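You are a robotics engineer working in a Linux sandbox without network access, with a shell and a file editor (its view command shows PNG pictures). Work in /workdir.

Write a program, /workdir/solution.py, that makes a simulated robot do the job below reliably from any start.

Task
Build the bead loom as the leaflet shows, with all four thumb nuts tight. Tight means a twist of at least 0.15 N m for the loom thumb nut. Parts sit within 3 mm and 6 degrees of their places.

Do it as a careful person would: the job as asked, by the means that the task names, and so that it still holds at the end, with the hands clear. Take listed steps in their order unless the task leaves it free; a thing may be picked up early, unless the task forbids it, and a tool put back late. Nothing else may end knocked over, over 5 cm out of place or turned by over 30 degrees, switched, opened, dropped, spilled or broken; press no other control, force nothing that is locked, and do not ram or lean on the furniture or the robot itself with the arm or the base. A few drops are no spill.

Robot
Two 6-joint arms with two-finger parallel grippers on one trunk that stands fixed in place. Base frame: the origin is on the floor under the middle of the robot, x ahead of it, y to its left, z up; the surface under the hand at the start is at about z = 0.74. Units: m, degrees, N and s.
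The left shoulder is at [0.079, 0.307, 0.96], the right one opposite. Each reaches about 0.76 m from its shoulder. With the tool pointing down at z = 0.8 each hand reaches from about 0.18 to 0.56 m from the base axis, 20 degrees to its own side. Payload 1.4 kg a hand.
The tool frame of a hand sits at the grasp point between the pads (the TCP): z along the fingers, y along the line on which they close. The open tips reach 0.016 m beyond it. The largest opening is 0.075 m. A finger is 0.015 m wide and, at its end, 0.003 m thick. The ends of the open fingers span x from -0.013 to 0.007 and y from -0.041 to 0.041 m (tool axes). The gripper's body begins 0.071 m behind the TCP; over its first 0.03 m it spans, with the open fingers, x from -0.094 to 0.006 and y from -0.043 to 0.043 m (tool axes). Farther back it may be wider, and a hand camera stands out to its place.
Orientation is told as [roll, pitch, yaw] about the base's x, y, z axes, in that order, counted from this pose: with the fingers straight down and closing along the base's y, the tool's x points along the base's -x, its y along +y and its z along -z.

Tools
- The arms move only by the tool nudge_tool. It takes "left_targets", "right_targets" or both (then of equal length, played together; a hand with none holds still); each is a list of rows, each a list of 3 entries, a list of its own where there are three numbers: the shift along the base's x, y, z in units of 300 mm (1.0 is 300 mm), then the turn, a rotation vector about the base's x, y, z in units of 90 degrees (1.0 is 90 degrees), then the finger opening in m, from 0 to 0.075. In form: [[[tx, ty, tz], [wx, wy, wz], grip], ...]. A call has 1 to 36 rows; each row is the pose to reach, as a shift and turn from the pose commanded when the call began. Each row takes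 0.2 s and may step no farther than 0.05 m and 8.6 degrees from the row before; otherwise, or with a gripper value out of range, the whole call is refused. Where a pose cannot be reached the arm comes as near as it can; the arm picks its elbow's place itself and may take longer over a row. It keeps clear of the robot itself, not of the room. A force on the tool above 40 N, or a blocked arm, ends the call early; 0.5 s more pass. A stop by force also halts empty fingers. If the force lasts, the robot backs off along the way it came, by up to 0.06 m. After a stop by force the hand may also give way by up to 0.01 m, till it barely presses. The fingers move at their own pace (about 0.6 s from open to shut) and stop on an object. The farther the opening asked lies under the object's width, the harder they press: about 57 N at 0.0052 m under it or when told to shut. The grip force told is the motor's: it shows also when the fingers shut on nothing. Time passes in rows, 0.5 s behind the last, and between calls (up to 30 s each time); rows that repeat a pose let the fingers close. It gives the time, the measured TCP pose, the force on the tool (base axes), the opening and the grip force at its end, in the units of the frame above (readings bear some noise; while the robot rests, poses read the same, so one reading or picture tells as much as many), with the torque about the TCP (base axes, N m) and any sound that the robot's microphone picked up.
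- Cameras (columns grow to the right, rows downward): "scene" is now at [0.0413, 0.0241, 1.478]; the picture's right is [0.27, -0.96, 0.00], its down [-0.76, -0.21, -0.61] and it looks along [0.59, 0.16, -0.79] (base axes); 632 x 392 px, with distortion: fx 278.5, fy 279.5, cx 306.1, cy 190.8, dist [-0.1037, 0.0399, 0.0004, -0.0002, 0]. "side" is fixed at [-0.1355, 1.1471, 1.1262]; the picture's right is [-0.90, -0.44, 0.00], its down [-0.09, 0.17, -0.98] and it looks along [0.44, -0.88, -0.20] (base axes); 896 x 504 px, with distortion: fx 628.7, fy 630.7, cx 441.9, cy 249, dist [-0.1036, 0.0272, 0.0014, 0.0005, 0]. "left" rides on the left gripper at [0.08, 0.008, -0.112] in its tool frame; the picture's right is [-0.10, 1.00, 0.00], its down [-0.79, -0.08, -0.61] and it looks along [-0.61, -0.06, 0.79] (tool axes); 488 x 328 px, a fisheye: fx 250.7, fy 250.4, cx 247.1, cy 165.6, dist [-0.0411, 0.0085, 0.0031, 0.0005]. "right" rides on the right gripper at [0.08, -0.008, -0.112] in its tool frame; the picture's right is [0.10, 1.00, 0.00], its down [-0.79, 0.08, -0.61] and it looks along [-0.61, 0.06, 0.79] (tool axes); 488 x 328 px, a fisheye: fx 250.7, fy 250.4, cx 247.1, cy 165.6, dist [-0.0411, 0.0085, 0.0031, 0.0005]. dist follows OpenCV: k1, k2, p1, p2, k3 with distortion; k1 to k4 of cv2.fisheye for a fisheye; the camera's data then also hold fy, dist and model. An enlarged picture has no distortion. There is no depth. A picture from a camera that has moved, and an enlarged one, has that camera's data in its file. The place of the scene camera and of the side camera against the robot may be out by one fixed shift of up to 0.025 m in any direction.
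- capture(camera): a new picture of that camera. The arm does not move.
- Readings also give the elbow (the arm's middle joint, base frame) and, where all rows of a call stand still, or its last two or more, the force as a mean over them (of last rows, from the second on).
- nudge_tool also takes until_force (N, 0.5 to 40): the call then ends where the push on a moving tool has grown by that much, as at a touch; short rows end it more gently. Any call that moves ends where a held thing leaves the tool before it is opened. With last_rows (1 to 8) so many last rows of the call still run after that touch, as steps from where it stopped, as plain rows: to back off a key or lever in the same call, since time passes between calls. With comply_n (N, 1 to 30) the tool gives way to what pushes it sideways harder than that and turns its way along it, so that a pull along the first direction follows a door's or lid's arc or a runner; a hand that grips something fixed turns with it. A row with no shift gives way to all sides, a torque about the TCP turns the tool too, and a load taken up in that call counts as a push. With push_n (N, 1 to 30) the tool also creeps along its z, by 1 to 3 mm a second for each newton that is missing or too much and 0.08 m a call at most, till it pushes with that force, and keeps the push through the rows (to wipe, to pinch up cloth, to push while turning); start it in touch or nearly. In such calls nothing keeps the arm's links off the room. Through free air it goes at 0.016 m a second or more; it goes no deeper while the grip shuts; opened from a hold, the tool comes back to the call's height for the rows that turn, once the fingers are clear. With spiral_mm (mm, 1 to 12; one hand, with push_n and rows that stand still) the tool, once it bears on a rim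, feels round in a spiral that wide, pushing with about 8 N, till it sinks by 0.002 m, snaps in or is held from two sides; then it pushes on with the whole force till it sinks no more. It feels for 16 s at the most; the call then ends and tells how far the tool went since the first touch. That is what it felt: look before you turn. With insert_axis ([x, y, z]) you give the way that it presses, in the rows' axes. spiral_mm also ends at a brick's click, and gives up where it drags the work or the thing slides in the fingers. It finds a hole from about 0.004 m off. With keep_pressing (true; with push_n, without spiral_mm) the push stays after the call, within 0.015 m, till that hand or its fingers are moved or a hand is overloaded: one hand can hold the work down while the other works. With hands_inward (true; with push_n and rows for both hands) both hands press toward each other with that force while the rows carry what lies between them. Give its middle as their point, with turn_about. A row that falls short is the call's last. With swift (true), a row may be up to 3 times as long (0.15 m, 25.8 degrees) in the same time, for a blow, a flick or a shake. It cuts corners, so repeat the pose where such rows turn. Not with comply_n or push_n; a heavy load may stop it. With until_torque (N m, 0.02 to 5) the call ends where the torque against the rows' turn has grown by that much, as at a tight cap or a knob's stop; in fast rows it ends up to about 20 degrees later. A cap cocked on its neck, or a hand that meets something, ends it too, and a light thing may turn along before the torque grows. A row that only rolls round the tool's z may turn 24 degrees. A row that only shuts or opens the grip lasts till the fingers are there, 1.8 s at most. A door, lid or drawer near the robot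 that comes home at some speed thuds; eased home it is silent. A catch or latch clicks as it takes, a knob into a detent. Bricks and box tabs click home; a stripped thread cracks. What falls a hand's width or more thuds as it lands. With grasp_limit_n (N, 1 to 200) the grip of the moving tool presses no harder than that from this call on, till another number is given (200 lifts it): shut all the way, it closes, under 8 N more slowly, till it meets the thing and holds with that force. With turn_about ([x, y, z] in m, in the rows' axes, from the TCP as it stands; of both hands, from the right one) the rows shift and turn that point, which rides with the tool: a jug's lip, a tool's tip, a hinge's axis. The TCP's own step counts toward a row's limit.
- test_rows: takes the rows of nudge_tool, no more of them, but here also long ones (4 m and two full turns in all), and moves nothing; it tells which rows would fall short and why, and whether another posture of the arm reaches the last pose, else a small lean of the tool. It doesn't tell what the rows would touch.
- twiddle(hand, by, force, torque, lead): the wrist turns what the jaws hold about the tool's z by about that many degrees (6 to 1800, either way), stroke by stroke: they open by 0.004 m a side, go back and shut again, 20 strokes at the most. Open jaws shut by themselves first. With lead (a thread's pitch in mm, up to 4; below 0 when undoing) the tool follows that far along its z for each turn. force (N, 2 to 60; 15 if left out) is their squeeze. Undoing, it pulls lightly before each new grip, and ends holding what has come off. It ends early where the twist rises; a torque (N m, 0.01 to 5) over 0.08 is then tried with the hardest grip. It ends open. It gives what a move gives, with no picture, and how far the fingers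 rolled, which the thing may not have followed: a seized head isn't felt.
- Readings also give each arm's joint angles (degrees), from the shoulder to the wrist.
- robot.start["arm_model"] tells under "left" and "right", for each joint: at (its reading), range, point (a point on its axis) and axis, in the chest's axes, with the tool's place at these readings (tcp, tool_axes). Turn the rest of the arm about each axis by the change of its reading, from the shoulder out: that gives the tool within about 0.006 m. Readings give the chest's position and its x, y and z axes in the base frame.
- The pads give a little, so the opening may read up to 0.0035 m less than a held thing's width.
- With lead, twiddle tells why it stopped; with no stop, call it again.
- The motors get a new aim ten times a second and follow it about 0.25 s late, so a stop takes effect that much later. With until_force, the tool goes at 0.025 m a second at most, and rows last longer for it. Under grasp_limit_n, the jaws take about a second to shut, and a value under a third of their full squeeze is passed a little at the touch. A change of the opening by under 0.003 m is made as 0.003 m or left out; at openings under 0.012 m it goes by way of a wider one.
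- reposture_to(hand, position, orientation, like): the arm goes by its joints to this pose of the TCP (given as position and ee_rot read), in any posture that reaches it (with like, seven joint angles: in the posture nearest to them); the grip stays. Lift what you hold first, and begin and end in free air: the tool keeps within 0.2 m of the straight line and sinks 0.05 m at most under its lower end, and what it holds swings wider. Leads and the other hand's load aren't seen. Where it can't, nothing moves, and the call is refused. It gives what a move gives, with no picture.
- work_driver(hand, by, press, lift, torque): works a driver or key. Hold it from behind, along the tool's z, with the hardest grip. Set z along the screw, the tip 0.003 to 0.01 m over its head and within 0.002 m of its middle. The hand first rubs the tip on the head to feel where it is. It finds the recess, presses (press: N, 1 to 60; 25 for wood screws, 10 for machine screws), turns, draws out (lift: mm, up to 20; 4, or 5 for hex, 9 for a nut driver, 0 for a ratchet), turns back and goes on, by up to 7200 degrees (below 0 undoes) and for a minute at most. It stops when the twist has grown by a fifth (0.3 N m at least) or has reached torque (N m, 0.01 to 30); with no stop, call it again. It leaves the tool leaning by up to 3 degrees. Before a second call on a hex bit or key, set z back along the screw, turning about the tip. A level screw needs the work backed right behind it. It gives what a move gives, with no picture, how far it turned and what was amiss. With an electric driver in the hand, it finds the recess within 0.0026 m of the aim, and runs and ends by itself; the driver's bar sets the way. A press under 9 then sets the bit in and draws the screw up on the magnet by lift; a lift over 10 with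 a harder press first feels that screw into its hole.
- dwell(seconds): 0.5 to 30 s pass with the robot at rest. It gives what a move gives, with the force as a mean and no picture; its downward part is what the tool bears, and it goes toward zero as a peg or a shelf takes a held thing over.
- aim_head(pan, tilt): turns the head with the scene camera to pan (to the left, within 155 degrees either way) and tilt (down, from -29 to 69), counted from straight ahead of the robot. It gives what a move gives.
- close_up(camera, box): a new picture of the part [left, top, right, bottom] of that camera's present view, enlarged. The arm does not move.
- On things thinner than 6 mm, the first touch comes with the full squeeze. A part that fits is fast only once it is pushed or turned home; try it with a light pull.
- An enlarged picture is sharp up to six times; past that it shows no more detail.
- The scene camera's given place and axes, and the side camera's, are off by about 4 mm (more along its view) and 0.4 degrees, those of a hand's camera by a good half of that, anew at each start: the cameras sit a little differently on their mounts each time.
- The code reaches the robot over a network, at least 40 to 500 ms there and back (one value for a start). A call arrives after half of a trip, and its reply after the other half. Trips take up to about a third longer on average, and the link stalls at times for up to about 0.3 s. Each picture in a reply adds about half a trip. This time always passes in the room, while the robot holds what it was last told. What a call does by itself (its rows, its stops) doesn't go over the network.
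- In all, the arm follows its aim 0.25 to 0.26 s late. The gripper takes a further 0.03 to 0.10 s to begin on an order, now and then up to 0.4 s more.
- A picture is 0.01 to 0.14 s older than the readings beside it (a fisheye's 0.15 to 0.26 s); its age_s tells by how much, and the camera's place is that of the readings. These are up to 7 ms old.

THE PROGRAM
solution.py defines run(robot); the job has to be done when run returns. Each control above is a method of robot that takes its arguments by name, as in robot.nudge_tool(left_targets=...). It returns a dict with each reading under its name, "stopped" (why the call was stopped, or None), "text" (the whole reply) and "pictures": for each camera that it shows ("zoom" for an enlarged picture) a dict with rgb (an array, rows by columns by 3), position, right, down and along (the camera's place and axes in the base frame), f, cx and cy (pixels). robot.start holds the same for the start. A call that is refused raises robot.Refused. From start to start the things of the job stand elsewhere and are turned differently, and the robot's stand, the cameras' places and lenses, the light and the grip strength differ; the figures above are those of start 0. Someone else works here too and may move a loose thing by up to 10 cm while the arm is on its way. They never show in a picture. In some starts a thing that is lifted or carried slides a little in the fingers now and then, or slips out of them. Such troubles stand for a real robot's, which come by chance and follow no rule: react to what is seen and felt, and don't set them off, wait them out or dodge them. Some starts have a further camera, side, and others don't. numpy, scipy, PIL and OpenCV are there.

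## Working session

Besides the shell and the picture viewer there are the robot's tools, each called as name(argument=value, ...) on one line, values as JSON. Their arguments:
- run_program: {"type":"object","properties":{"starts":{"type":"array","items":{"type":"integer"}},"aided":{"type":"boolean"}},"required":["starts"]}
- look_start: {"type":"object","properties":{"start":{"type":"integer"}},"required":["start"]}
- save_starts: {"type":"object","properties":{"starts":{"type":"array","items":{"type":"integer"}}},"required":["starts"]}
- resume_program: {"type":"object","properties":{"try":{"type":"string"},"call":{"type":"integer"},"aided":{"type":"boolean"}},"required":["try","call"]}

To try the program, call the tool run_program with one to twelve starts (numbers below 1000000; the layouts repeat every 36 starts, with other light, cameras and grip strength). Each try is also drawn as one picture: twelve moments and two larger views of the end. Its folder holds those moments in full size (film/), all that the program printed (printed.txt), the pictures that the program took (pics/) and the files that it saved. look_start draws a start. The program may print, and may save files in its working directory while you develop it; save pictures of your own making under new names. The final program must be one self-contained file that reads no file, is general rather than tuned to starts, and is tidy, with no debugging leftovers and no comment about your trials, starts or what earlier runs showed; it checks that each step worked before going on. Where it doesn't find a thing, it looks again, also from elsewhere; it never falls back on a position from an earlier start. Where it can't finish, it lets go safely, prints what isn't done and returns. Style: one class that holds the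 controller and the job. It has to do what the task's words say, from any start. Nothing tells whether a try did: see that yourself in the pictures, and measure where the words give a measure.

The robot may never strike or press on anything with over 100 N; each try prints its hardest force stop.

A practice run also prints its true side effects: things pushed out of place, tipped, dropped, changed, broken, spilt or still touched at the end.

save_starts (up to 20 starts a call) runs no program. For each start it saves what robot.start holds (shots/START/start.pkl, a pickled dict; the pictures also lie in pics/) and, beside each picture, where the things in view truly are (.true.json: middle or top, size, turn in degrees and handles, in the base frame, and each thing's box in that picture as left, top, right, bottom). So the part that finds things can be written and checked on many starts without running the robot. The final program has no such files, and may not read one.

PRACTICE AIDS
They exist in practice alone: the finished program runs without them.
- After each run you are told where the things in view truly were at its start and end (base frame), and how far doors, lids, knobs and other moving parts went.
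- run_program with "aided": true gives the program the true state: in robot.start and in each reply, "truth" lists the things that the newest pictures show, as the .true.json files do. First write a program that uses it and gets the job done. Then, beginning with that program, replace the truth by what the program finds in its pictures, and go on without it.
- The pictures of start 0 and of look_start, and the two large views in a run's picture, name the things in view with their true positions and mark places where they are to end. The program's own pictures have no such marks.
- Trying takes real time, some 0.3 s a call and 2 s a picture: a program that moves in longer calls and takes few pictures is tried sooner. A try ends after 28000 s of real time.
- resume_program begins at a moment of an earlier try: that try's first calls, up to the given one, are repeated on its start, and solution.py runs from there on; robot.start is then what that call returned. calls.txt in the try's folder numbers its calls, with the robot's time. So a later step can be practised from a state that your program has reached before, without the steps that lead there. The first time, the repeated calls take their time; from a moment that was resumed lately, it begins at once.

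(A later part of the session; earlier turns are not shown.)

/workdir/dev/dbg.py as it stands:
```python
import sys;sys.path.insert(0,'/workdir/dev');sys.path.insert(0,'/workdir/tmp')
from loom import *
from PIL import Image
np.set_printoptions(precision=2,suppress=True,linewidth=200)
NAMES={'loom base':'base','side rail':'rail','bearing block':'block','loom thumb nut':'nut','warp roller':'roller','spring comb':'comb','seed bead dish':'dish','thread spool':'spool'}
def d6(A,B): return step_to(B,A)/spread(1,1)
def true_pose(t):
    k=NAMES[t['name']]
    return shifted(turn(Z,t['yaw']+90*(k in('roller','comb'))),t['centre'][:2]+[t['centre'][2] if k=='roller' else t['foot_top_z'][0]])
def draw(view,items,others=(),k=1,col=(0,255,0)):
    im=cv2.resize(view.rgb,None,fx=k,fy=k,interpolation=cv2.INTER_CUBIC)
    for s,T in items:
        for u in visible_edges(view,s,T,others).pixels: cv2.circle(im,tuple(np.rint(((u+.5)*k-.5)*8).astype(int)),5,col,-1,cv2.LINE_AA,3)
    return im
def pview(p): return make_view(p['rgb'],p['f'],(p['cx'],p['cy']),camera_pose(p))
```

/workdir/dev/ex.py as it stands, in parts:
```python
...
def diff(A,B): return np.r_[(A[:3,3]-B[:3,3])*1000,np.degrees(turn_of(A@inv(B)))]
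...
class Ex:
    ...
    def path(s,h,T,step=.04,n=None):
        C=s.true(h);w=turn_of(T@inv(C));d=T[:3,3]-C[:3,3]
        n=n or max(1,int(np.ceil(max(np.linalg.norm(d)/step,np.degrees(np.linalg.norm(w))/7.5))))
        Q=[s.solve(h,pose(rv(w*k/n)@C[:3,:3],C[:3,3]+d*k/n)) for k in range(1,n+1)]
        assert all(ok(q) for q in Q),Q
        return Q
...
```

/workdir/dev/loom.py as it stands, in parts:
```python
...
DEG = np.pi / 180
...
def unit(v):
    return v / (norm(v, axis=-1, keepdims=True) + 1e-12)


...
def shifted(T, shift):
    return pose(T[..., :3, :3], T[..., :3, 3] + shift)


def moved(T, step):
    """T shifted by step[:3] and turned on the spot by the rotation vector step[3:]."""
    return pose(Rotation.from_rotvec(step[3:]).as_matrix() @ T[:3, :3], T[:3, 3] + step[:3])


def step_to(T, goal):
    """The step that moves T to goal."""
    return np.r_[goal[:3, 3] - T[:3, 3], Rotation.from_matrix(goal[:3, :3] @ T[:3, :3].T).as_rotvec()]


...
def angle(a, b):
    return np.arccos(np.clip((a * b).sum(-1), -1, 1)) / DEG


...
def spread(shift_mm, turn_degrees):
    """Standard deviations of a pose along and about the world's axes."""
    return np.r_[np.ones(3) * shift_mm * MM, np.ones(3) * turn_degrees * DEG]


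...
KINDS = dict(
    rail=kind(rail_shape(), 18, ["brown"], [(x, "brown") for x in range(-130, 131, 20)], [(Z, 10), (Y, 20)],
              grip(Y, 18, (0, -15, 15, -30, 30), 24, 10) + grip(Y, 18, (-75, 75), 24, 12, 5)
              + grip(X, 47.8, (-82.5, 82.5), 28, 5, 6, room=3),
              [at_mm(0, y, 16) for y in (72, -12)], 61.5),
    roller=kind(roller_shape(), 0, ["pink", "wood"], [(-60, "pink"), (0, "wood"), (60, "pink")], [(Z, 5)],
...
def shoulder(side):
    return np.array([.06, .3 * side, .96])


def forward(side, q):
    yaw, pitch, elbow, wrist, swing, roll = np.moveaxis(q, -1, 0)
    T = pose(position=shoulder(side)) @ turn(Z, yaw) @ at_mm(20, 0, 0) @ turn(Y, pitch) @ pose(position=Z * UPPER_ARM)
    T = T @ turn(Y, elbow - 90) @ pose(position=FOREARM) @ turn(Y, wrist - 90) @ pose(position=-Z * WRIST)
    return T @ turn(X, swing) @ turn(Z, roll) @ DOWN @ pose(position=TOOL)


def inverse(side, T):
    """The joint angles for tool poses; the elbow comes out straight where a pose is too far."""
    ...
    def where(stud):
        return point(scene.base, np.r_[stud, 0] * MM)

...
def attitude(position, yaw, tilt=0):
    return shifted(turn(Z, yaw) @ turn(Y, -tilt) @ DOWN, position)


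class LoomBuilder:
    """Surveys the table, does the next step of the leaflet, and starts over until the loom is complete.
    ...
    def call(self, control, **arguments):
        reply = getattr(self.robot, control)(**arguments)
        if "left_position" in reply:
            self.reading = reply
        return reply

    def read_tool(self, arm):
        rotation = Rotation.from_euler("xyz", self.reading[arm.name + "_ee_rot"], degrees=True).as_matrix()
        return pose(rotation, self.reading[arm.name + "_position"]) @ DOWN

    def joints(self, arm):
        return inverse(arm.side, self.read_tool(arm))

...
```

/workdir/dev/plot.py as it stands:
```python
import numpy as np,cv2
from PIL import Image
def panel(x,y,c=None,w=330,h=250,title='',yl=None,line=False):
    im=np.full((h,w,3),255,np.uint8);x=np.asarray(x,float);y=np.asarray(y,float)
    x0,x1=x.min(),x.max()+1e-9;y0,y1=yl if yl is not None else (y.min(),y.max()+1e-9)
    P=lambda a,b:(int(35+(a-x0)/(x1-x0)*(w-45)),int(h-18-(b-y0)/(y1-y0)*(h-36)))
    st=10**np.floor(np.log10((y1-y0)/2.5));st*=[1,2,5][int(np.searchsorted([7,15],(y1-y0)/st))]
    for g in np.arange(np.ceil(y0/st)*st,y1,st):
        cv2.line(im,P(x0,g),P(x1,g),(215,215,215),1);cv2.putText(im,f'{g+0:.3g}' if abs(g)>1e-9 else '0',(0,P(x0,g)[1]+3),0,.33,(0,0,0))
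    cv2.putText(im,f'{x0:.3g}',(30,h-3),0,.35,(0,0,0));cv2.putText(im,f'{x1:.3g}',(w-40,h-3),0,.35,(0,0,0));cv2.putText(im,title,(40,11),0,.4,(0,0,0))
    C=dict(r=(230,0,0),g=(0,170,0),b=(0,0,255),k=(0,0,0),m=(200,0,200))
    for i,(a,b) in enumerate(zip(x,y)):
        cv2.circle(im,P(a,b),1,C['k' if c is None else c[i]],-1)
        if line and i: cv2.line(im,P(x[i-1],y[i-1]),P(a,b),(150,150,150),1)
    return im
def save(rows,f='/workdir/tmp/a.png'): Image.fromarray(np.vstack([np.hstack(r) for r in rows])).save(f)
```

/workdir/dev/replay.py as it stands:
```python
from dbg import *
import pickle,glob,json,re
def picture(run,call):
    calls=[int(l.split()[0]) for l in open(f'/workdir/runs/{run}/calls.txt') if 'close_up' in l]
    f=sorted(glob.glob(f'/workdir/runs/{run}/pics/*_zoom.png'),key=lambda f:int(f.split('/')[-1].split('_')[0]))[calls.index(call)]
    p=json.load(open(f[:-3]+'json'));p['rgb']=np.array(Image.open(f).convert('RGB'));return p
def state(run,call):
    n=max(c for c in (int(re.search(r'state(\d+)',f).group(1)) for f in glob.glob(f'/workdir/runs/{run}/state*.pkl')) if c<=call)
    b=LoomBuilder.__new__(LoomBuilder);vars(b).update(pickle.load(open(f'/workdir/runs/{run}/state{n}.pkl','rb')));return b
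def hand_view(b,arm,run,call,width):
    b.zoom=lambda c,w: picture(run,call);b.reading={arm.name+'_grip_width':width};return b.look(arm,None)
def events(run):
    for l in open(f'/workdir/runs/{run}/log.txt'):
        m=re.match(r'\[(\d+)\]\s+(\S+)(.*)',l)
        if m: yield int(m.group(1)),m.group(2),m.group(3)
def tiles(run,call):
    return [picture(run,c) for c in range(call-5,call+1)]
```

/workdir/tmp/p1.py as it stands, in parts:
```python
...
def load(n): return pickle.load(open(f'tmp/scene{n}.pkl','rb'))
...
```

View /workdir/tmp/a.png

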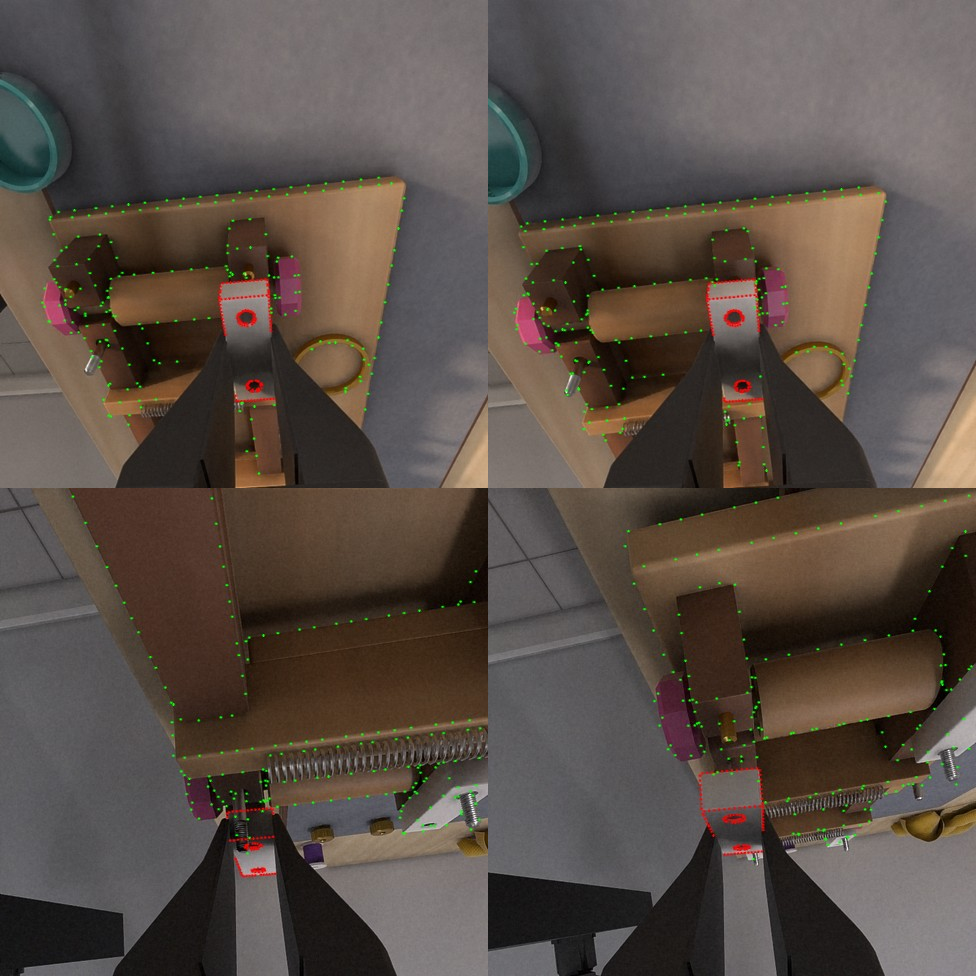

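```bash
cd /workdir && export OMP_NUM_THREADS=1 OPENBLAS_NUM_THREADS=1 && cat > tmp/m3.py <<'E'
import sys;sys.path.insert(0,'dev')
from replay import *
def vec(s,i=0): return np.array(re.findall(r'\[(.*?)\]',s)[i].split(),float)
rows=[]
for d in sorted(glob.glob(f'runs/{sys.argv[1]}_start*')):
    ev=list(events(d.split('/')[1]));ev=[e for e in ev if e[1]!='stop']
    idx=[i for i,e in enumerate(ev) if e[1] in('CARRY','SURVEY')]
    for i,j in zip(idx,idx[1:]):
        if ev[i][1]!='CARRY' or '-> [' in ev[i][2] or any(e[1]=='SETBACK' for e in ev[i:j]): continue
        r=ev[i][2];side=1 if ' left ' in r else -1;kind=r.split()[0];R=forward(side,vec(r,-1))[:3,:3]
        seq=ev[i:j];H=[vec(e[2],-1) for e in seq if e[1]=='held'];W=[vec(e[2]) for e in seq if e[1]=='world'];F=[vec(e[2]) for e in seq if e[1]=='feel']
        res=F[-1][:3]-W[-1][:3]+R@(H[-1]-H[-2])[:3]
        los=R@[-.58,0,.81];u=unit(los*[1,1,0]);v=np.cross(Z,u)
        rows.append((kind,d[-1],ev[i][0],side,len(F)-1,angle(los,-Z),res@u,res@v,res[2]-3,H[-1][0],H[-1][2],F[-1][:3]@u,F[-1][:3]@v))
for kind in KINDS:
    A=np.array([r[3:] for r in rows if r[0]==kind],float)
    if not len(A): continue
    print(kind,len(A),'mean',A.mean(0),'\n       sd',A.std(0))
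    if kind in sys.argv[2:]:
        for r in rows:
            if r[0]==kind: print('   ',r[1],r[2],np.array(r[3:],float).round(1))
E
python3 tmp/m3.py 020 block nut
```

```text
rail 16 mean [ 0.    1.56 52.68  0.31 -0.04  0.71 -0.22 -0.1  -0.1   0.01] 
       sd [1.   1.22 9.7  0.73 0.63 1.32 0.53 0.66 0.56 0.48]
roller 16 mean [ 0.    1.12 59.87  0.12  0.08  1.03 -0.48 -0.48  0.05  0.09] 
       sd [ 1.    0.33 13.34  0.73  0.75  0.43  0.78  0.68  0.62  0.6 ]
comb 16 mean [ 0.    1.06 41.7   0.25 -0.16 -0.01 -0.19 -0.24 -0.16 -0.06] 
       sd [1.   0.24 3.2  0.76 0.6  1.14 0.61 0.38 0.68 0.76]
block 31 mean [-0.03  1.45 57.01  1.02 -0.07 -0.18 -0.66 -0.22  0.82 -0.04] 
       sd [ 1.    1.13 16.27  2.07  1.09  0.92  0.95  0.37  2.18  0.87]
    0 268 [-1.   1.  45.6  1.3 -0.2 -1.8 -0.6 -0.1 -0.3 -0. ]
    0 297 [ 1.   1.  48.8  1.2  0.2 -0.2 -1.5 -0.4  0.7 -0. ]
    0 328 [-1.   1.  35.6  0.2 -0.3 -0.3  0.4  0.1 -0.3 -0.6]
    0 358 [ 1.   2.  54.   0.7 -0.   0.4 -1.1 -0.5  0.3  0.2]
    1 268 [ 1.   1.  48.8  2.1  1.5 -1.6 -0.4 -0.4  2.3  0.6]
    1 292 [-1.   2.  49.7 -1.6 -2.1  0.1 -1.3 -0.3  0.4 -0.4]
    1 326 [ 1.   7.  43.9  0.9  1.6 -1.6  0.5 -0.7  0.7  1.9]
    1 389 [-1.   2.  55.  -0.7  1.1 -0.4 -1.2 -0.3  0.2 -0.3]
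    3 265 [-1.   1.  36.9 -0.7 -0.2  1.4  0.   0.1  0.8  0.3]
    3 382 [ 1.   2.  50.6  1.5 -0.8  0.5 -1.  -0.8 -0.1 -0.1]
    3 415 [-1.   1.  61.5 -0.1  0.4  0.6 -1.6 -0.2  0.9  0.8]
    3 444 [ 1.   1.  69.1  1.3 -0.5  0.2 -0.1 -0.2  0.6 -0.8]
    4 236 [ 1.   1.  37.  -0.9 -0.8 -0.3 -1.7 -1.   0.7 -1.3]
    4 268 [-1.   1.  38.2  0.4  0.5 -1.8  1.2 -0.6 -0.2 -0.5]
    4 294 [-1.   1.  53.2  1.2  0.9 -0.3 -2.  -1.   0.8  0.5]
    4 335 [ 1.   1.  76.8 -0.2 -0.4  0.2 -1.  -0.3 -0.9 -0.1]
    5 293 [-1.   1.  43.8  0.6  0.2  0.6 -1.8 -0.5  0.2 -0.1]
    5 320 [ 1.   1.  59.9  0.3 -0.9 -0.2 -0.   0.2  0.  -1. ]
    5 423 [-1.   1.  81.  -1.9  0.   0.5 -0.6  0.5 -0.5 -0.8]
    5 525 [ 1.   1.  69.9  2.6 -0.7 -1.8 -1.8 -0.3  0.7 -0.3]
    6 301 [ 1.   1.  42.6 -0.  -0.8 -0.8  0.8  0.3 -0.1 -0.9]
    6 333 [-1.   1.  51.8  1.   0.3  0.1 -1.3 -0.2  1.2 -1.1]
    6 357 [ 1.   1.  77.   3.2  0.3 -0.8 -0.9 -0.2  1.7  1.2]
    6 390 [-1.   1.  86.6  1.4  0.5 -0.1 -1.5 -0.  -0.4 -0. ]
    7 299 [-1.   1.  43.9  1.2  0.3 -0.5 -1.8  0.3  0.5  0.3]
    7 328 [ 1.   1.  56.3  1.2  1.  -0.6  0.8  0.1  0.3  1. ]
    7 356 [-1.   3.  59.6  2.9  0.5  1.2 -0.1 -0.2  2.7  0.4]
    7 404 [ 1.   1.  65.7  1.   1.1 -0.4 -1.6 -0.4 -0.2  1.8]
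    8 311 [-1.   2.  41.2 -0.2 -0.8 -0.7  0.2 -0.3 -0.   0.2]
    8 364 [ 1.   1.  83.6 10.4 -4.3  0.8 -0.7 -0.  12.  -2.3]
    8 492 [-1.   2.  99.7  1.  -0.   2.   1.3  0.4  0.5  0.2]
nut 28 mean [ 0.    1.54 43.42  0.46  0.07 -0.7  -0.74 -0.22  0.42  0.2 ] 
       sd [ 1.    0.98 19.85  0.94  0.62  1.17  0.83  0.2   0.85  0.78]
    0 388 [-1.   1.  30.9 -0.6  0.   0.6  0.2  0.1 -0.3  0.1]
    0 482 [ 1.   1.  29.7  1.7  1.2  0.2 -1.1 -0.3  1.8  1.2]
    0 577 [-1.   1.  36.5  0.5 -0.2 -0.2  0.2 -0.1  1.9 -0.9]
    0 666 [ 1.   1.  37.9  1.6 -0.1 -0.3 -1.3 -0.5  0.3  0.5]
    1 416 [ 1.   1.  32.9 -0.9 -0.  -1.7 -1.3 -0.4 -0.6 -0.3]
    1 512 [-1.   1.  49.6  0.5  0.1 -1.3 -0.4 -0.1  0.1 -0. ]
    1 614 [-1.   3.  36.5  0.8 -0.1  0.  -1.7 -0.3  0.8 -0. ]
    1 731 [ 1.   5.  33.8  0.6  2.2 -0.2 -0.5 -0.4  0.8  2.4]
    3 474 [-1.   1.  36.1  1.1 -0.2 -1.1 -1.1 -0.5  0.3 -0.1]
    3 567 [ 1.   1.  36.   0.8  1.3 -1.  -1.3 -0.4  1.1  1.2]
    3 668 [-1.   1.  36.8  0.2  0.1 -1.3 -1.6 -0.4 -0.1  1.3]
    3 761 [ 1.   2.  94.4  0.6 -0.3 -2.8 -1.6 -0.2 -0.   0.2]
    4 364 [-1.   1.  37.8  1.7 -0.8 -1.5 -1.9 -0.3  1.9 -0.8]
    4 458 [ 1.   3.  37.1 -2.  -0.5  1.8 -0.2 -0.  -0.8  0.2]
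    4 569 [-1.   3.  38.   1.4 -0.2 -1.2 -1.8 -0.4  1.1  0.3]
    4 719 [  1.    2.  101.5   0.7   0.2  -2.4  -0.6  -0.2  -0.3   0.2]
    5 553 [ 1.   1.  36.3  1.5 -0.1 -1.3 -0.3 -0.2  1.6 -0.2]
    5 654 [-1.   1.  30.  -1.2  0.1  2.4 -1.7 -0.4  0.  -0.1]
    5 749 [-1.   1.  37.2 -1.   0.6  0.7 -0.9 -0.2 -0.4 -0.3]
    5 872 [  1.    3.  100.6  -0.6   0.3  -2.5   0.9   0.2  -0.4   0.2]
    6 419 [ 1.   1.  29.9  1.2 -0.3 -0.5  1.2  0.2  1.8 -0.6]
    6 517 [-1.   1.  45.7 -0.  -0.1  0.2 -0.2  0.1 -0.1  0.3]
    6 616 [ 1.   1.  36.3  0.7 -0.1 -0.9 -1.4 -0.3  0.5 -0.3]
    6 713 [-1.   1.  36.8  0.6 -0.7 -0.2 -1.5 -0.3  1.  -1.1]
    7 435 [ 1.   1.  35.8 -0.2 -0.1 -1.8 -0.3 -0.2 -1.3  0.4]
    7 529 [-1.   1.  51.5  1.2  0.3 -1.  -1.  -0.1  0.7  1.9]
    7 627 [-1.   1.  33.7  0.7  0.2 -0.8  0.3 -0.2  0.4 -0.2]
    7 720 [ 1.   2.  36.4  1.1 -0.8 -1.5  0.1 -0.4 -0.2  0.1]
dish 4 mean [ 1.    1.   37.66  0.74  0.29  0.5  -0.2  -0.12 -0.28 -0.12] 
       sd [0.   0.   2.95 0.47 0.96 1.04 0.74 0.82 1.46 1.  ]
spool 4 mean [-1.    1.25 29.67  0.52 -0.26  0.6  -0.63 -0.25 -0.63  0.05] 
       sd [0.   0.43 1.1  0.9  0.07 0.88 1.23 0.69 1.4  0.13]
```

```bash
cd /workdir && export OMP_NUM_THREADS=1 && python3 - <<'E'
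import sys;sys.path.insert(0,'dev')
from replay import *
ims=[]
for c in (364,374,387,409):
    a=picture('020_start5',c)['rgb'];b=np.array(Image.open(f'runs/020_start5/v{c:04d}.jpg'))
    g=lambda x:cv2.resize((255*(x[270:410,190:310]/255.)**.6).astype(np.uint8),None,fx=3,fy=3,interpolation=cv2.INTER_CUBIC)
    ims.append(np.vstack([g(a),g(b)]))
Image.fromarray(np.hstack(ims)).save('tmp/a.png')
E
grep CARRY runs/020_start5/log.txt | cut -c1-200 | sed -n 9,20p
```

```text
[293] CARRY block [ 573.8 -257.2  750. ] -> 2 right cost 0.4 tilt 10 grasp [-12.   0.  20.] q [ 5. 66. 51. 57.  4. 25.] [32. 54. 62. 60.  7. 54.]
[320] CARRY block [585.6 511.7 740. ] -> 3 left cost 0.9 tilt 25 grasp [-24.5   0.   18.5] q [ 27.  70.  46.  52. -21. -55.] [-10.  39.  90.  48. -24. -78.]
[352] CARRY block [665.3 503.  740. ] -> 0 left cost 1.7 tilt 35 grasp [-27.7   0.   18.7] q [ 21.  69.  51.  27.  -8. -11.] [-38.  36.  98.  24. -26. -45.]
[423] CARRY block [ 708.7 -251.   750. ] -> 0 right cost 2.7 tilt 45 grasp [ 0.  11.3 18.2] q [  9.  72.  48.  20. -20. -24.] [ 47.  23. 126.  -3. -32. -40.]
[454] CARRY block [665.3 503.  740. ] -> 1 left cost 3.1 tilt 40 grasp [-5.2  0.  -5.7] q [ 20.  75.  43.  25.  -9. -10.] [-10.  24. 118.  30. -39. -75.]
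[525] CARRY block [665.3 503.  740. ] -> 1 left cost 3.6 tilt 35 grasp [-27.7   0.   18.7] q [ 21.  69.  52.  26.  -8. -11.] [ -7.  23. 118.  35. -34. -80.]
[553] CARRY nut [392.8 305.1 740. ] -> 3 left cost 0.0 tilt 0 grasp [-1.5  0.  20. ] q [  4.  38. 109.  35.   0.  27.] [-15.  47.  72.  62.   1.  61.]
[654] CARRY nut [ 520.8 -260.   750. ] -> 2 right cost 0.1 tilt 5 grasp [-0.6  0.  20.1] q [13. 53. 78. 51. -6. 89.] [40. 55. 59. 67. -6. 92.]
[749] CARRY nut [ 461.  -259.7  750. ] -> 0 right cost 0.0 tilt 0 grasp [-1.5  0.  20. ] q [  2.  47.  87.  47.  -1. -51.] [ 36.  48.  70.  62.  -2. -39.]
[843] CARRY nut [494.2 502.9 754. ] -> [474.3 305.7 760.8] left cost 9.2 tilt 40 grasp [-8.8  0.  -5.8] q [ 44.  60.  83.  37. -40.  92.] [ 13.  34. 126. -10. -40. -45.]
[872] CARRY nut [473.  306.  760.8] -> 1 left cost 3.7 tilt 29 grasp [-13.8   0.   14.3] q [-13.  68.  56.  73.  25. -25.] [ -0.  29. 120.  28. -65. -87.]
```

View /workdir/tmp/a.png

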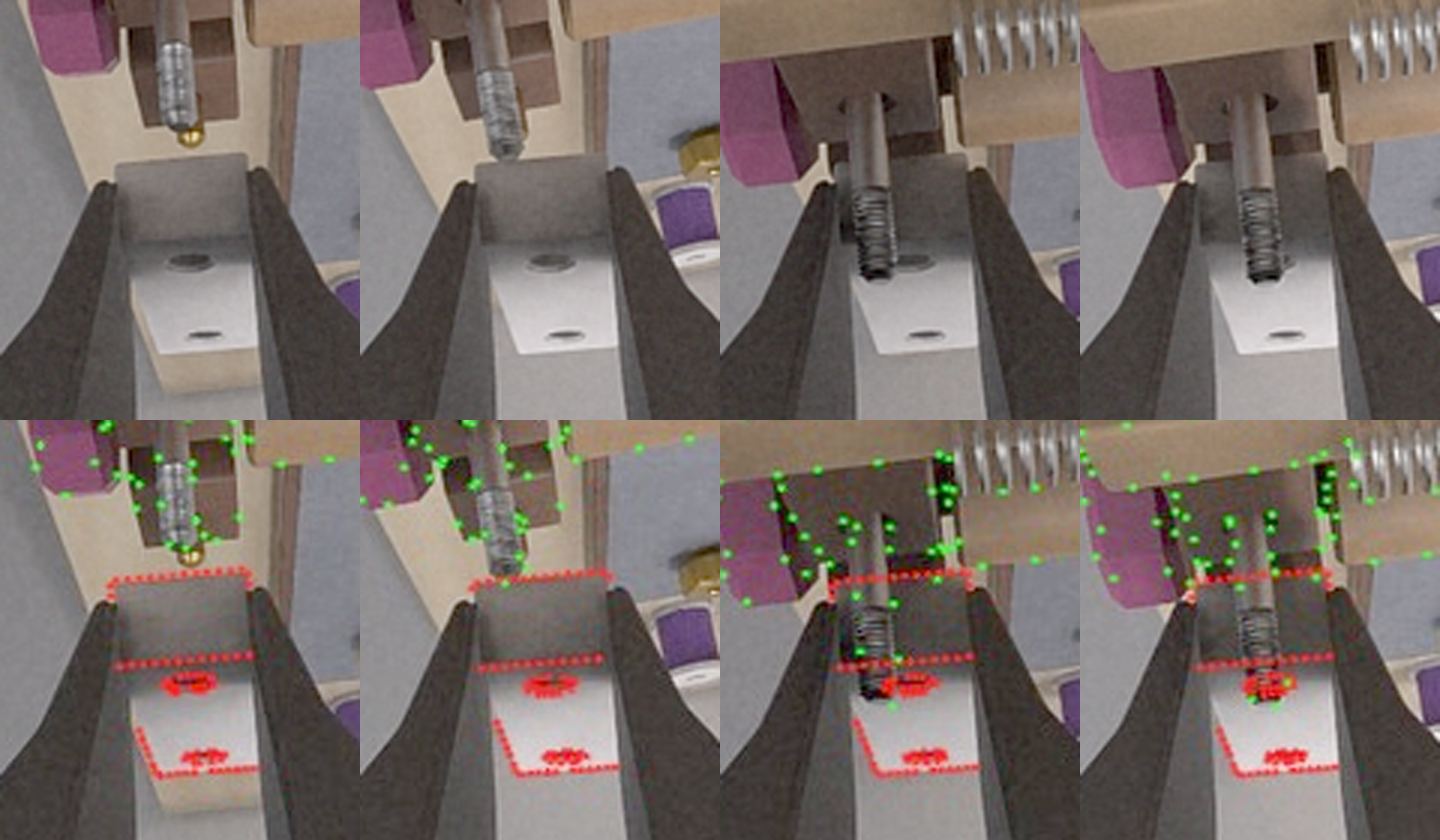

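```bash
cd /workdir && export OMP_NUM_THREADS=1 OPENBLAS_NUM_THREADS=1 && cat > tmp/m4.py <<'E'
import sys;sys.path.insert(0,'dev')
from replay import *
from plot import *
def vec(s,i=0): return np.array(re.findall(r'\[(.*?)\]',s)[i].split(),float)
A=[]
for d in sorted(glob.glob(f'runs/{sys.argv[1]}_start*')):
    ev=list(events(d.split('/')[1]))
    idx=[i for i,e in enumerate(ev) if e[1] in('CARRY','SURVEY')]
    for i,j in zip(idx,idx[1:]):
        if ev[i][1]!='CARRY': continue
        r=ev[i][2];side=1 if ' left ' in r else -1;q=vec(r,-2);T=forward(side,q)
        seq=ev[i:j];w=[e[1] for e in seq]
        if 'feel' not in w or 'shut' not in w or 'stop' in w[:w.index('feel')]: continue
        f=vec(seq[w.index('feel')][2]);s=vec(seq[w.index('settle')][2])
        dq=q-inverse(side,shifted(T,.02*Z));e=inverse(side,moved(T,f*spread(1,1)))-q
        u=unit((T[:3,3]-shoulder(side))*[1,1,0]);v=np.cross(Z,u)
        A.append(np.r_[dq,e,f[:3]@u,f[:3]@v,f[2],s[:3]@u,s[:3]@v,s[2],q])
A=np.array(A);print(len(A),'feel',A[:,12:15].mean(0),A[:,12:15].std(0),'settle',A[:,15:18].mean(0),A[:,15:18].std(0))
save([[panel(A[:,j],A[:,6+j],w=400,h=300,yl=(-1,1),title=f'j{j} err vs dq') for j in range(k,k+3)] for k in (0,3)]+[[panel(A[:,20],A[:,12+j],w=400,h=300,yl=(-4,4),title='uvz'[j]+' vs elbow') for j in range(3)]])
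E
python3 tmp/m4.py 020
```

```text
136 feel [-0.42 -0.04  0.02] [1.12 0.89 1.14] settle [0.06 0.05 0.16] [0.91 0.6  1.14]
```

View /workdir/tmp/a.png

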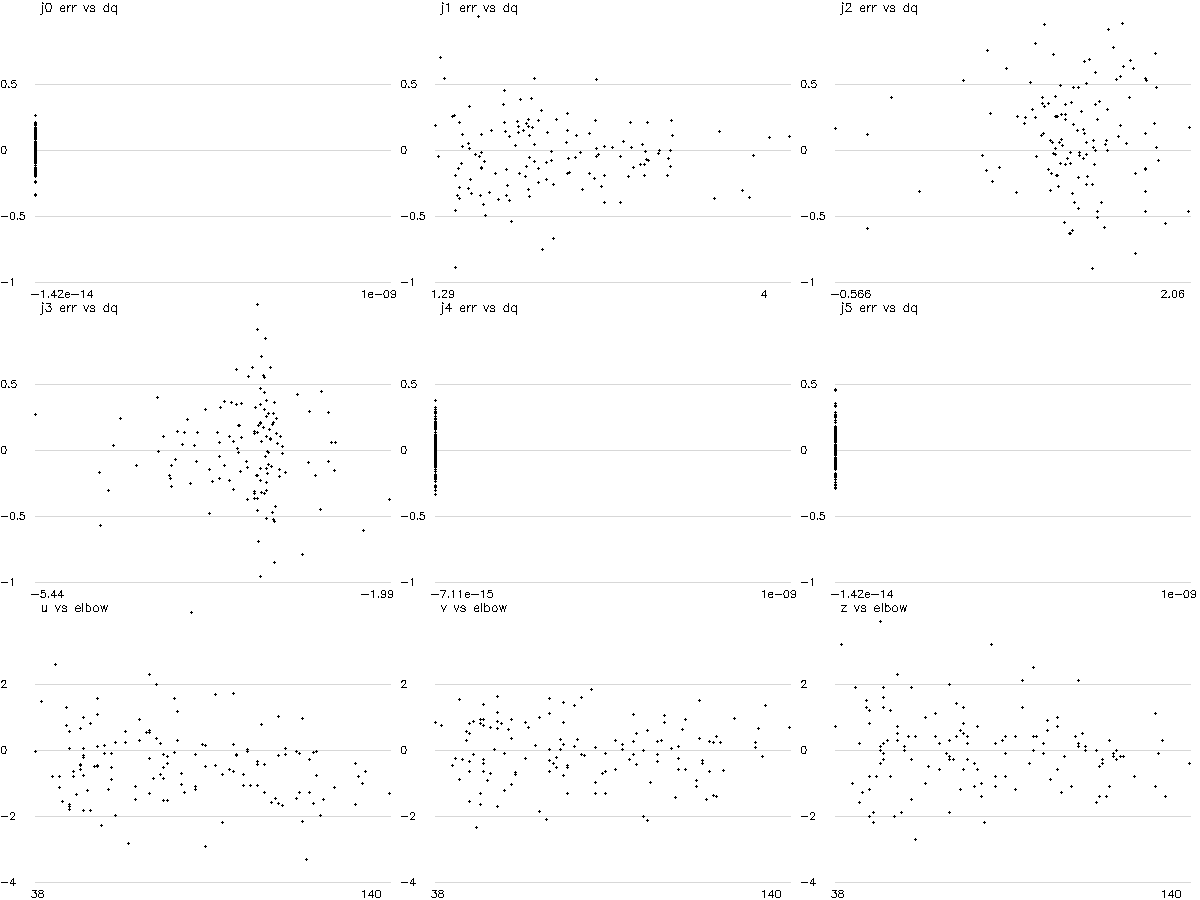

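```bash
cd /workdir && python3 - <<'E'
import sys;sys.path.insert(0,'dev')
from replay import *
from collections import defaultdict
R=defaultdict(list)
for d in sorted(glob.glob('runs/020_start*')+glob.glob('runs/019_start*')):
    kind=None
    for c,w,r in events(d.split('/')[1]):
        if w=='CARRY': kind=None if '-> [' in r else r.split()[0];prev=None;shut=False
        if w in('SURVEY','SETBACK'): kind=None
        if kind and w=='shut': shut=True
        if kind and w=='feel' and shut and prev=='settle': R[kind].append(round(float(r.split()[0])))
        if w!='stop': prev=w
for k,v in R.items(): print(k,sorted(v))
E
ls runs/020_start3/state*.pkl | tr '\n' ' '; awk -F'[][]' '$2>=335 && $2<=392' runs/020_start8/log.txt | grep -v ' stop ' | sed 's/  */ /g' | cut -c1-200
```

```text
rail [2, 2, 2, 2, 3, 3, 3, 3, 3, 4, 4, 4, 4, 4, 4, 4, 5, 5, 7, 9, 62, 63, 63, 63, 63, 64]
roller [3, 3, 3, 4, 4, 4, 4, 4, 4, 4, 4, 4, 4, 4, 4, 4, 4, 4, 4, 4, 4, 4, 6, 18]
comb [1, 2, 2, 2, 2, 2, 2, 2, 2, 3, 3, 3, 3, 3, 3, 3, 3, 4, 4, 4, 4, 4, 6, 19, 20]
block [0, 1, 1, 1, 1, 2, 2, 2, 2, 2, 2, 2, 2, 2, 2, 2, 2, 3, 3, 3, 3, 3, 3, 3, 3, 3, 3, 3, 3, 3, 3, 4, 4, 4, 4, 4, 4, 4, 4, 16, 16, 17, 22, 25, 26, 26, 26, 26, 26, 26, 26, 26, 27, 27, 27, 27, 27, 27, 27, 27, 28, 29, 29, 29, 29, 29]
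nut [0, 1, 1, 1, 1, 2, 2, 2, 2, 2, 2, 2, 2, 2, 2, 2, 3, 3, 3, 3, 3, 3, 3, 3, 4, 4, 5, 5, 5, 5, 5, 5, 5, 6, 6, 6, 7, 7, 7, 7, 8, 8, 8, 8, 8, 8, 9, 9, 9, 11, 11, 11, 12, 12, 12, 13, 14, 14, 14, 14, 14, 16, 17]
dish [2, 3, 3, 4, 5]
spool [2, 3, 4, 4, 40]
runs/020_start3/state112.pkl runs/020_start3/state141.pkl runs/020_start3/state173.pkl runs/020_start3/state206.pkl runs/020_start3/state232.pkl runs/020_start3/state265.pkl runs/020_start3/state294.pkl runs/020_start3/state36.pkl runs/020_start3/state368.pkl runs/020_start3/state382.pkl runs/020_start3/state415.pkl runs/020_start3/state444.pkl runs/020_start3/state474.pkl runs/020_start3/state499.pkl runs/020_start3/state567.pkl runs/020_start3/state596.pkl runs/020_start3/state61.pkl runs/020_start3/state668.pkl runs/020_start3/state693.pkl runs/020_start3/state761.pkl runs/020_start3/state790.pkl runs/020_start3/state796.pkl runs/020_start3/state802.pkl runs/020_start3/state808.pkl runs/020_start3/state814.pkl runs/020_start3/state820.pkl runs/020_start3/state83.pkl [335] feel 29.1 [-2.3 -0.9 29. -0. -0.1 0. ] [-1.3, -0.4, 0.7]
[336] spiral ["right joints allow a turn about the tool's z of: [190.0, -50.0]", 'the right tool went since the first touch: [-0.0003, -0.0003, 0.0003]']
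[337] feel 1.0 [-0.2 -0. 1. -0.1 -0.2 -0.1] [-0.5, 1.0, 6.8]
[338] held s0.54 n81 [ 0.2 -0. -0.3 0. -0.2 -0.1]
[338] world s0.46 n202 [-1. 0.2 -1.3 -0.3 0.1 0. ]
[348] SURVEY t 629 16 base [456.5 -1. 748.5] [ 1.3 -0.1 -90.1] gone [] new []
[348] CARRY block [748.4 213.4 740.7] -> 0 left cost 4.0 tilt 44 grasp [ 0. 11.3 18.2] q [-6. 74. 45. 13. -1. 0.] [-28. 29. 117. -11. 19. 21.]
[350] world s0.59 n136 [ 2.8 0.8 0.3 0.1 -0.3 -0. ]
[350] near s0.51 n97 [ 0.2 -0. -0.1 -0. -1.3 -0.5]
[355] settle 5 [-1.5 1.6 -1.9 0. 0.4 0. ]
[356] feel 4.3 [ 2.9 -0.4 4.6 0.2 -0.7 0. ] [-3.4, 0.7, 0.4]
[356] SETBACK RuntimeError('the fingers met something on their way to the block')
[364] SURVEY t 654 16 base [456.5 -0.9 748.4] [ 1.2 -0. -90.1] gone [] new []
[364] CARRY block [748.4 213.4 740.7] -> 0 left cost 5.5 tilt 44 grasp [ 0. 11.3 18.2] q [-6. 74. 45. 13. -1. 0.] [-28. 29. 117. -11. 19. 21.]
[366] world s0.59 n137 [ 3. 0.7 0.4 0. -0.2 -0. ]
[366] near s0.52 n99 [ 0.1 -0.1 -0.1 -0.1 -1.3 -0.6]
[371] settle 5 [ 0.2 1.3 0.3 -0. 0.1 -0.2]
[372] feel -1.6 [-0.9 -0.8 -1.6 0. 0.3 0. ] [-2.3, 0.5, 1.8]
[374] settle 2 [-0.4 -1.2 -0.8 0. -0.1 -0. ]
[375] shut [0.0527]
[378] held s0.46 n94 [-1.4 0. 0.3 -0. 0. -0. ]
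[378] world s0.46 n251 [-0.6 -0.4 1.4 -0.5 -0.4 0.2]
[380] held s0.46 n94 [-1.4 -0. 0.3 0. 0.2 -0. ]
[380] world s0.47 n243 [-0.4 -0.3 -0.6 0. 0. -0.1]
[385] settle 5 [-2.9 -2.1 -2.4 -0.3 0.4 -0.2]
[387] feel 2.9 [12. -2.4 4.2 -1.4 -2.9 -0.1] [-0.6, 0.0, 2.7]
[388] held s0.43 n97 [-0.7 -0.1 -0. 0.1 -0.6 -0.1]
[388] world s0.36 n199 [0.9 1.8 0.1 0.1 0.2 0.2]
```

```bash
cd /workdir && python3 - <<'E'
import sys;sys.path.insert(0,'dev')
from dbg import *
import pickle
L=pickle.load(open('runs/022_start0/exp.pkl','rb'))
for pi in (0,1):
    for tag in [('dither',pi,0,1),('dither',pi,1.,6),('dither',pi,1.,10),('dither',pi,.7,8),('oneway',pi)]:
        l=[e for e in L if e[0]==tag]
        d=np.array([[d6(forward(sd,e[2][s]),forward(sd,e[1][s][-1])) for e in l] for s,sd in ((0,1),(1,-1))])
        print(tag,'mean',d.mean(1)[0][:3],d.mean(1)[1][:3],'sd',np.sqrt(d.var(1,ddof=1).mean(0)),'dt',np.median(np.diff([e[4] for e in l])).round(1))
    l=[e for e in L if e[0]==('tri',pi)]
    for s,sd in ((0,1),(1,-1)):
        d=np.array([d6(forward(sd,e[2][s]),forward(sd,e[1][s][-1])) for e in l])
        for seg in (d[25:49],d[57:]):
            x=seg-seg.mean(0);print('  tri mean',seg.mean(0)[:3],'sd',seg.std(0),'lag1',(x[1:]*x[:-1]).mean(0)/x.var(0))
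E
```

```text
('dither', 0, 0, 1) mean [-0.41  0.09 -0.77] [ 0.1   0.57 -0.26] sd [1.65 1.15 3.46 0.32 0.59 0.23] dt 1.5
('dither', 0, 1.0, 6) mean [-0.21 -0.87 -0.64] [ 0.15 -0.06 -0.54] sd [0.43 0.64 0.5  0.06 0.11 0.07] dt 2.5
('dither', 0, 1.0, 10) mean [-0.7  -0.28 -0.56] [ 0.04  0.17 -0.57] sd [0.56 0.4  0.73 0.06 0.1  0.07] dt 3.3
('dither', 0, 0.7, 8) mean [-0.56 -0.27  0.06] [-0.21 -0.05 -0.41] sd [0.44 0.4  0.78 0.09 0.08 0.05] dt 2.9
('oneway', 0) mean [ 1.13 -2.8   3.41] [ 2.25 -0.92  2.95] sd [0.74 0.46 0.64 0.16 0.16 0.14] dt 2.8
  tri mean [-0.65  1.64 -3.16] sd [0.67 0.5  0.7  0.13 0.14 0.12] lag1 [ 0.25  0.26 -0.04  0.11  0.02 -0.05]
  tri mean [ 0.02 -1.9   1.96] sd [0.55 0.48 0.77 0.14 0.16 0.15] lag1 [ 0.38 -0.03  0.46  0.21  0.01  0.27]
  tri mean [-1.74  1.16 -2.83] sd [0.51 0.54 0.71 0.13 0.16 0.11] lag1 [0.29 0.34 0.61 0.02 0.51 0.14]
  tri mean [ 1.13 -0.79  1.84] sd [0.5  0.34 0.5  0.14 0.16 0.1 ] lag1 [ 0.17 -0.21 -0.   -0.39  0.01  0.58]
('dither', 1, 0, 1) mean [-0.54 -0.33 -0.71] [-0.71  0.18 -1.04] sd [1.23 1.48 3.71 0.27 0.59 0.28] dt 1.5
('dither', 1, 1.0, 6) mean [-0.89 -0.83 -0.54] [ 0.03  0.03 -0.24] sd [0.47 0.78 0.85 0.1  0.14 0.09] dt 2.5
('dither', 1, 1.0, 10) mean [-0.73 -0.54 -0.49] [ 0.01 -0.09 -0.12] sd [0.62 0.51 0.88 0.09 0.13 0.1 ] dt 3.3
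('dither', 1, 0.7, 8) mean [-0.94 -0.49 -0.77] [-0.04  0.51 -0.4 ] sd [0.59 0.72 0.9  0.05 0.11 0.1 ] dt 2.9
('oneway', 1) mean [ 0.51 -3.49  4.6 ] [ 2.51 -1.19  4.43] sd [0.68 0.6  1.11 0.16 0.2  0.12] dt 2.8
  tri mean [-0.63  1.85 -4.04] sd [0.55 0.46 0.7  0.1  0.17 0.12] lag1 [ 0.06 -0.48 -0.29  0.12  0.13  0.21]
  tri mean [-0.21 -2.61  2.33] sd [0.4  0.51 0.73 0.11 0.14 0.14] lag1 [0.04 0.25 0.3  0.36 0.52 0.13]
  tri mean [-1.74  1.27 -3.55] sd [0.47 0.52 0.95 0.14 0.17 0.16] lag1 [0.17 0.26 0.37 0.28 0.07 0.22]
  tri mean [ 1.27 -1.3   2.52] sd [0.53 0.46 0.57 0.15 0.16 0.12] lag1 [ 0.12 -0.35 -0.2   0.33 -0.23 -0.3 ]
```

```bash
cd /workdir && python3 - <<'E'
import sys;sys.path.insert(0,'dev')
from dbg import *
import pickle
L=pickle.load(open('runs/022_start0/exp.pkl','rb'))
Xs=[];Ys=[]
for i,e in enumerate(L):
    if e[0][0]=='dither' and e[0][2]==0:
        for s in (0,1):
            base=np.mean([f[1][s][-1]-f[2][s] for f in L if f[0][0]=='dither' and f[0][1]==e[0][1] and f[0][2]],0)
            Xs.append(np.tanh((e[2][s]-L[i-1][2][s])/.15));Ys.append(e[1][s][-1]-e[2][s]-base)
Xs,Ys=np.array(Xs),np.array(Ys);B=np.linalg.lstsq(Xs,Ys,rcond=None)[0];print(B.T,(Ys-Xs@B).std(0))
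# short moves in real runs: differences of consecutive errors
D=np.load('tmp/motion.npy');Xs=[];Ys=[];Q=[]
for n in np.unique(D[:,0]):
  for side in (1,-1):
    d=D[(D[:,0]==n)&(D[:,2]==side)]
    for a,b in zip(d,d[1:]):
        if a[3]==b[3]==0 and a[4]==b[4] and max(a[5],b[5])<6 and (np.abs(a[14:17])>.25).all() and (np.abs(b[14:17])>.25).all() and max(np.abs(a[31:34]).max(),np.abs(b[31:34]).max())<2 and np.abs(b[13:19]).max()<12:
            Xs.append(np.tanh(b[13:19]/.15)-np.tanh(a[13:19]/.15));Ys.append(b[19:25]-a[19:25]);Q.append(b[7:13])
Xs,Ys,Q=np.array(Xs),np.array(Ys),np.array(Q);B=np.linalg.lstsq(Xs,Ys,rcond=None)[0];print(len(Xs));print(B.T,(Ys-Xs@B).std(0))
for m in (Q[:,2]<60,(Q[:,2]>=60)&(Q[:,2]<90),Q[:,2]>=90): print(m.sum(),np.diag(np.linalg.lstsq(Xs[m],Ys[m],rcond=None)[0]))
E
```

```text
[[ 0.14  0.02 -0.02  0.01  0.01  0.01]
 [-0.04  0.43  0.05  0.02 -0.03 -0.06]
 [ 0.05 -0.01  0.14 -0.1   0.05  0.06]
 [-0.02  0.06  0.05  0.26 -0.02 -0.05]
 [-0.   -0.02  0.07 -0.04  0.17 -0.01]
 [ 0.01 -0.02  0.02 -0.03 -0.01  0.15]] [0.09 0.22 0.26 0.21 0.13 0.1 ]
125
[[ 0.08 -0.01 -0.03 -0.03  0.02 -0.  ]
 [ 0.05  0.39  0.06 -0.02  0.06  0.02]
 [-0.02  0.08  0.14  0.06 -0.09 -0.01]
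 [-0.03 -0.1   0.04  0.07  0.07 -0.01]
 [ 0.   -0.01  0.04  0.04  0.09  0.  ]
 [ 0.01  0.03  0.03  0.03 -0.02  0.11]] [0.12 0.31 0.55 0.35 0.18 0.19]
38 [0.06 0.48 0.38 0.24 0.01 0.07]
49 [0.07 0.41 0.06 0.22 0.1  0.09]
38 [0.07 0.35 0.1  0.08 0.13 0.13]
```

```bash
cd /workdir && cat > tmp/e2.py <<'E'

import pickle
def run(robot):
    b=LoomBuilder(robot);L=[];rng=np.random.default_rng(int(abs(robot.start['left_position'][0])*1e4))
    OLD=np.array([.16,.33,.3,.25,.22,.22]);NEW=np.array([.13,.42,.14,.22,.18,.17])
    V=dict(old=(OLD,.7,1.6,.06,0),new=(NEW,.6,99,.06,0),thr=(NEW,.6,99,.13,0),dith=(NEW,.7,99,.06,1),ramp=(NEW,.6,99,-1,0))
    def go(v,goals,n,dither=False):
        F,gain,clip,thr,_=V[v];t={};ends=[]
        for a,g in zip(b.arms,goals):
            at=b.joints(a);rows=np.linspace(at,inverse(a.side,g),n+1)[1:];aim=[a.aim]
            if dither: aim+=list(rows[:-1])+[rows[-1]+(1.7*F+.15)*[1,1,-1,1,-1,1]*(1-k/6)*(-1)**k for k in range(7)]
            else:
              for q in [*rows,rows[-1]]:
                if thr<0:
                    aim.append(q+np.clip((aim[-1]-at)+3*(q-at),-F,F));at=q;continue
                going=np.abs(q-at)>thr
                aim.append(np.where(going,q+F*np.sign(q-at),np.clip(aim[-1],q-F,q+F)));at=np.where(going,q,at)
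            P=forward(a.side,np.array(aim));a.aim=aim[-1];ends.append(rows[-1])
            t[a.name+'_targets']=[[(s[:3]/.3).tolist(),(s[3:]/DEG/90).tolist(),.075] for s in (step_to(P[0],T) for T in P[1:])]
        b.call('nudge_tool',**t)
        for a,e in zip(b.arms,ends):
            q=b.joints(a);a.aim=q+np.clip(a.aim+gain*(q-e)-q,-clip*F,clip*F)
        return [step_to(g,b.read_tool(a))/spread(1,1) for a,g in zip(b.arms,goals)]
    for i in range(9):
        x=rng.uniform(.4,.53);tilt=rng.uniform(0,25)+max(0,x-.48)*400;yaw=rng.uniform(-60,20)
        G=[attitude([x,a.side*.14,.9],a.side*yaw*(1-tilt/60),tilt) for a in b.arms]
        for v in rng.permutation(list(V)):
            go(v,[shifted(g,[-.05,a.side*.04,.04]) for a,g in zip(b.arms,G)],14 if v==None or not L or L[-1][0]!=i else 3)
            go(v,[shifted(g,.013*Z) for g in G],3)
            g2=[shifted(g,rng.normal(0,.001,3)) for g in G];r=[go(v,g2,1,V[v][4])]
            g2=[shifted(g,rng.normal(0,.0007,3)-.002*Z) for g in g2]
            r+=[go(v,g2,1,V[v][4]) for _ in range(3)]
            r.append(go(v,[shifted(g,-.004*Z) for g in g2],2))
            L.append((i,v,x,tilt,r))
        pickle.dump(L,open('exp.pkl','wb'))
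E
cat dev/loom.py tmp/e2.py > solution.py
```

```text
(no output)
```

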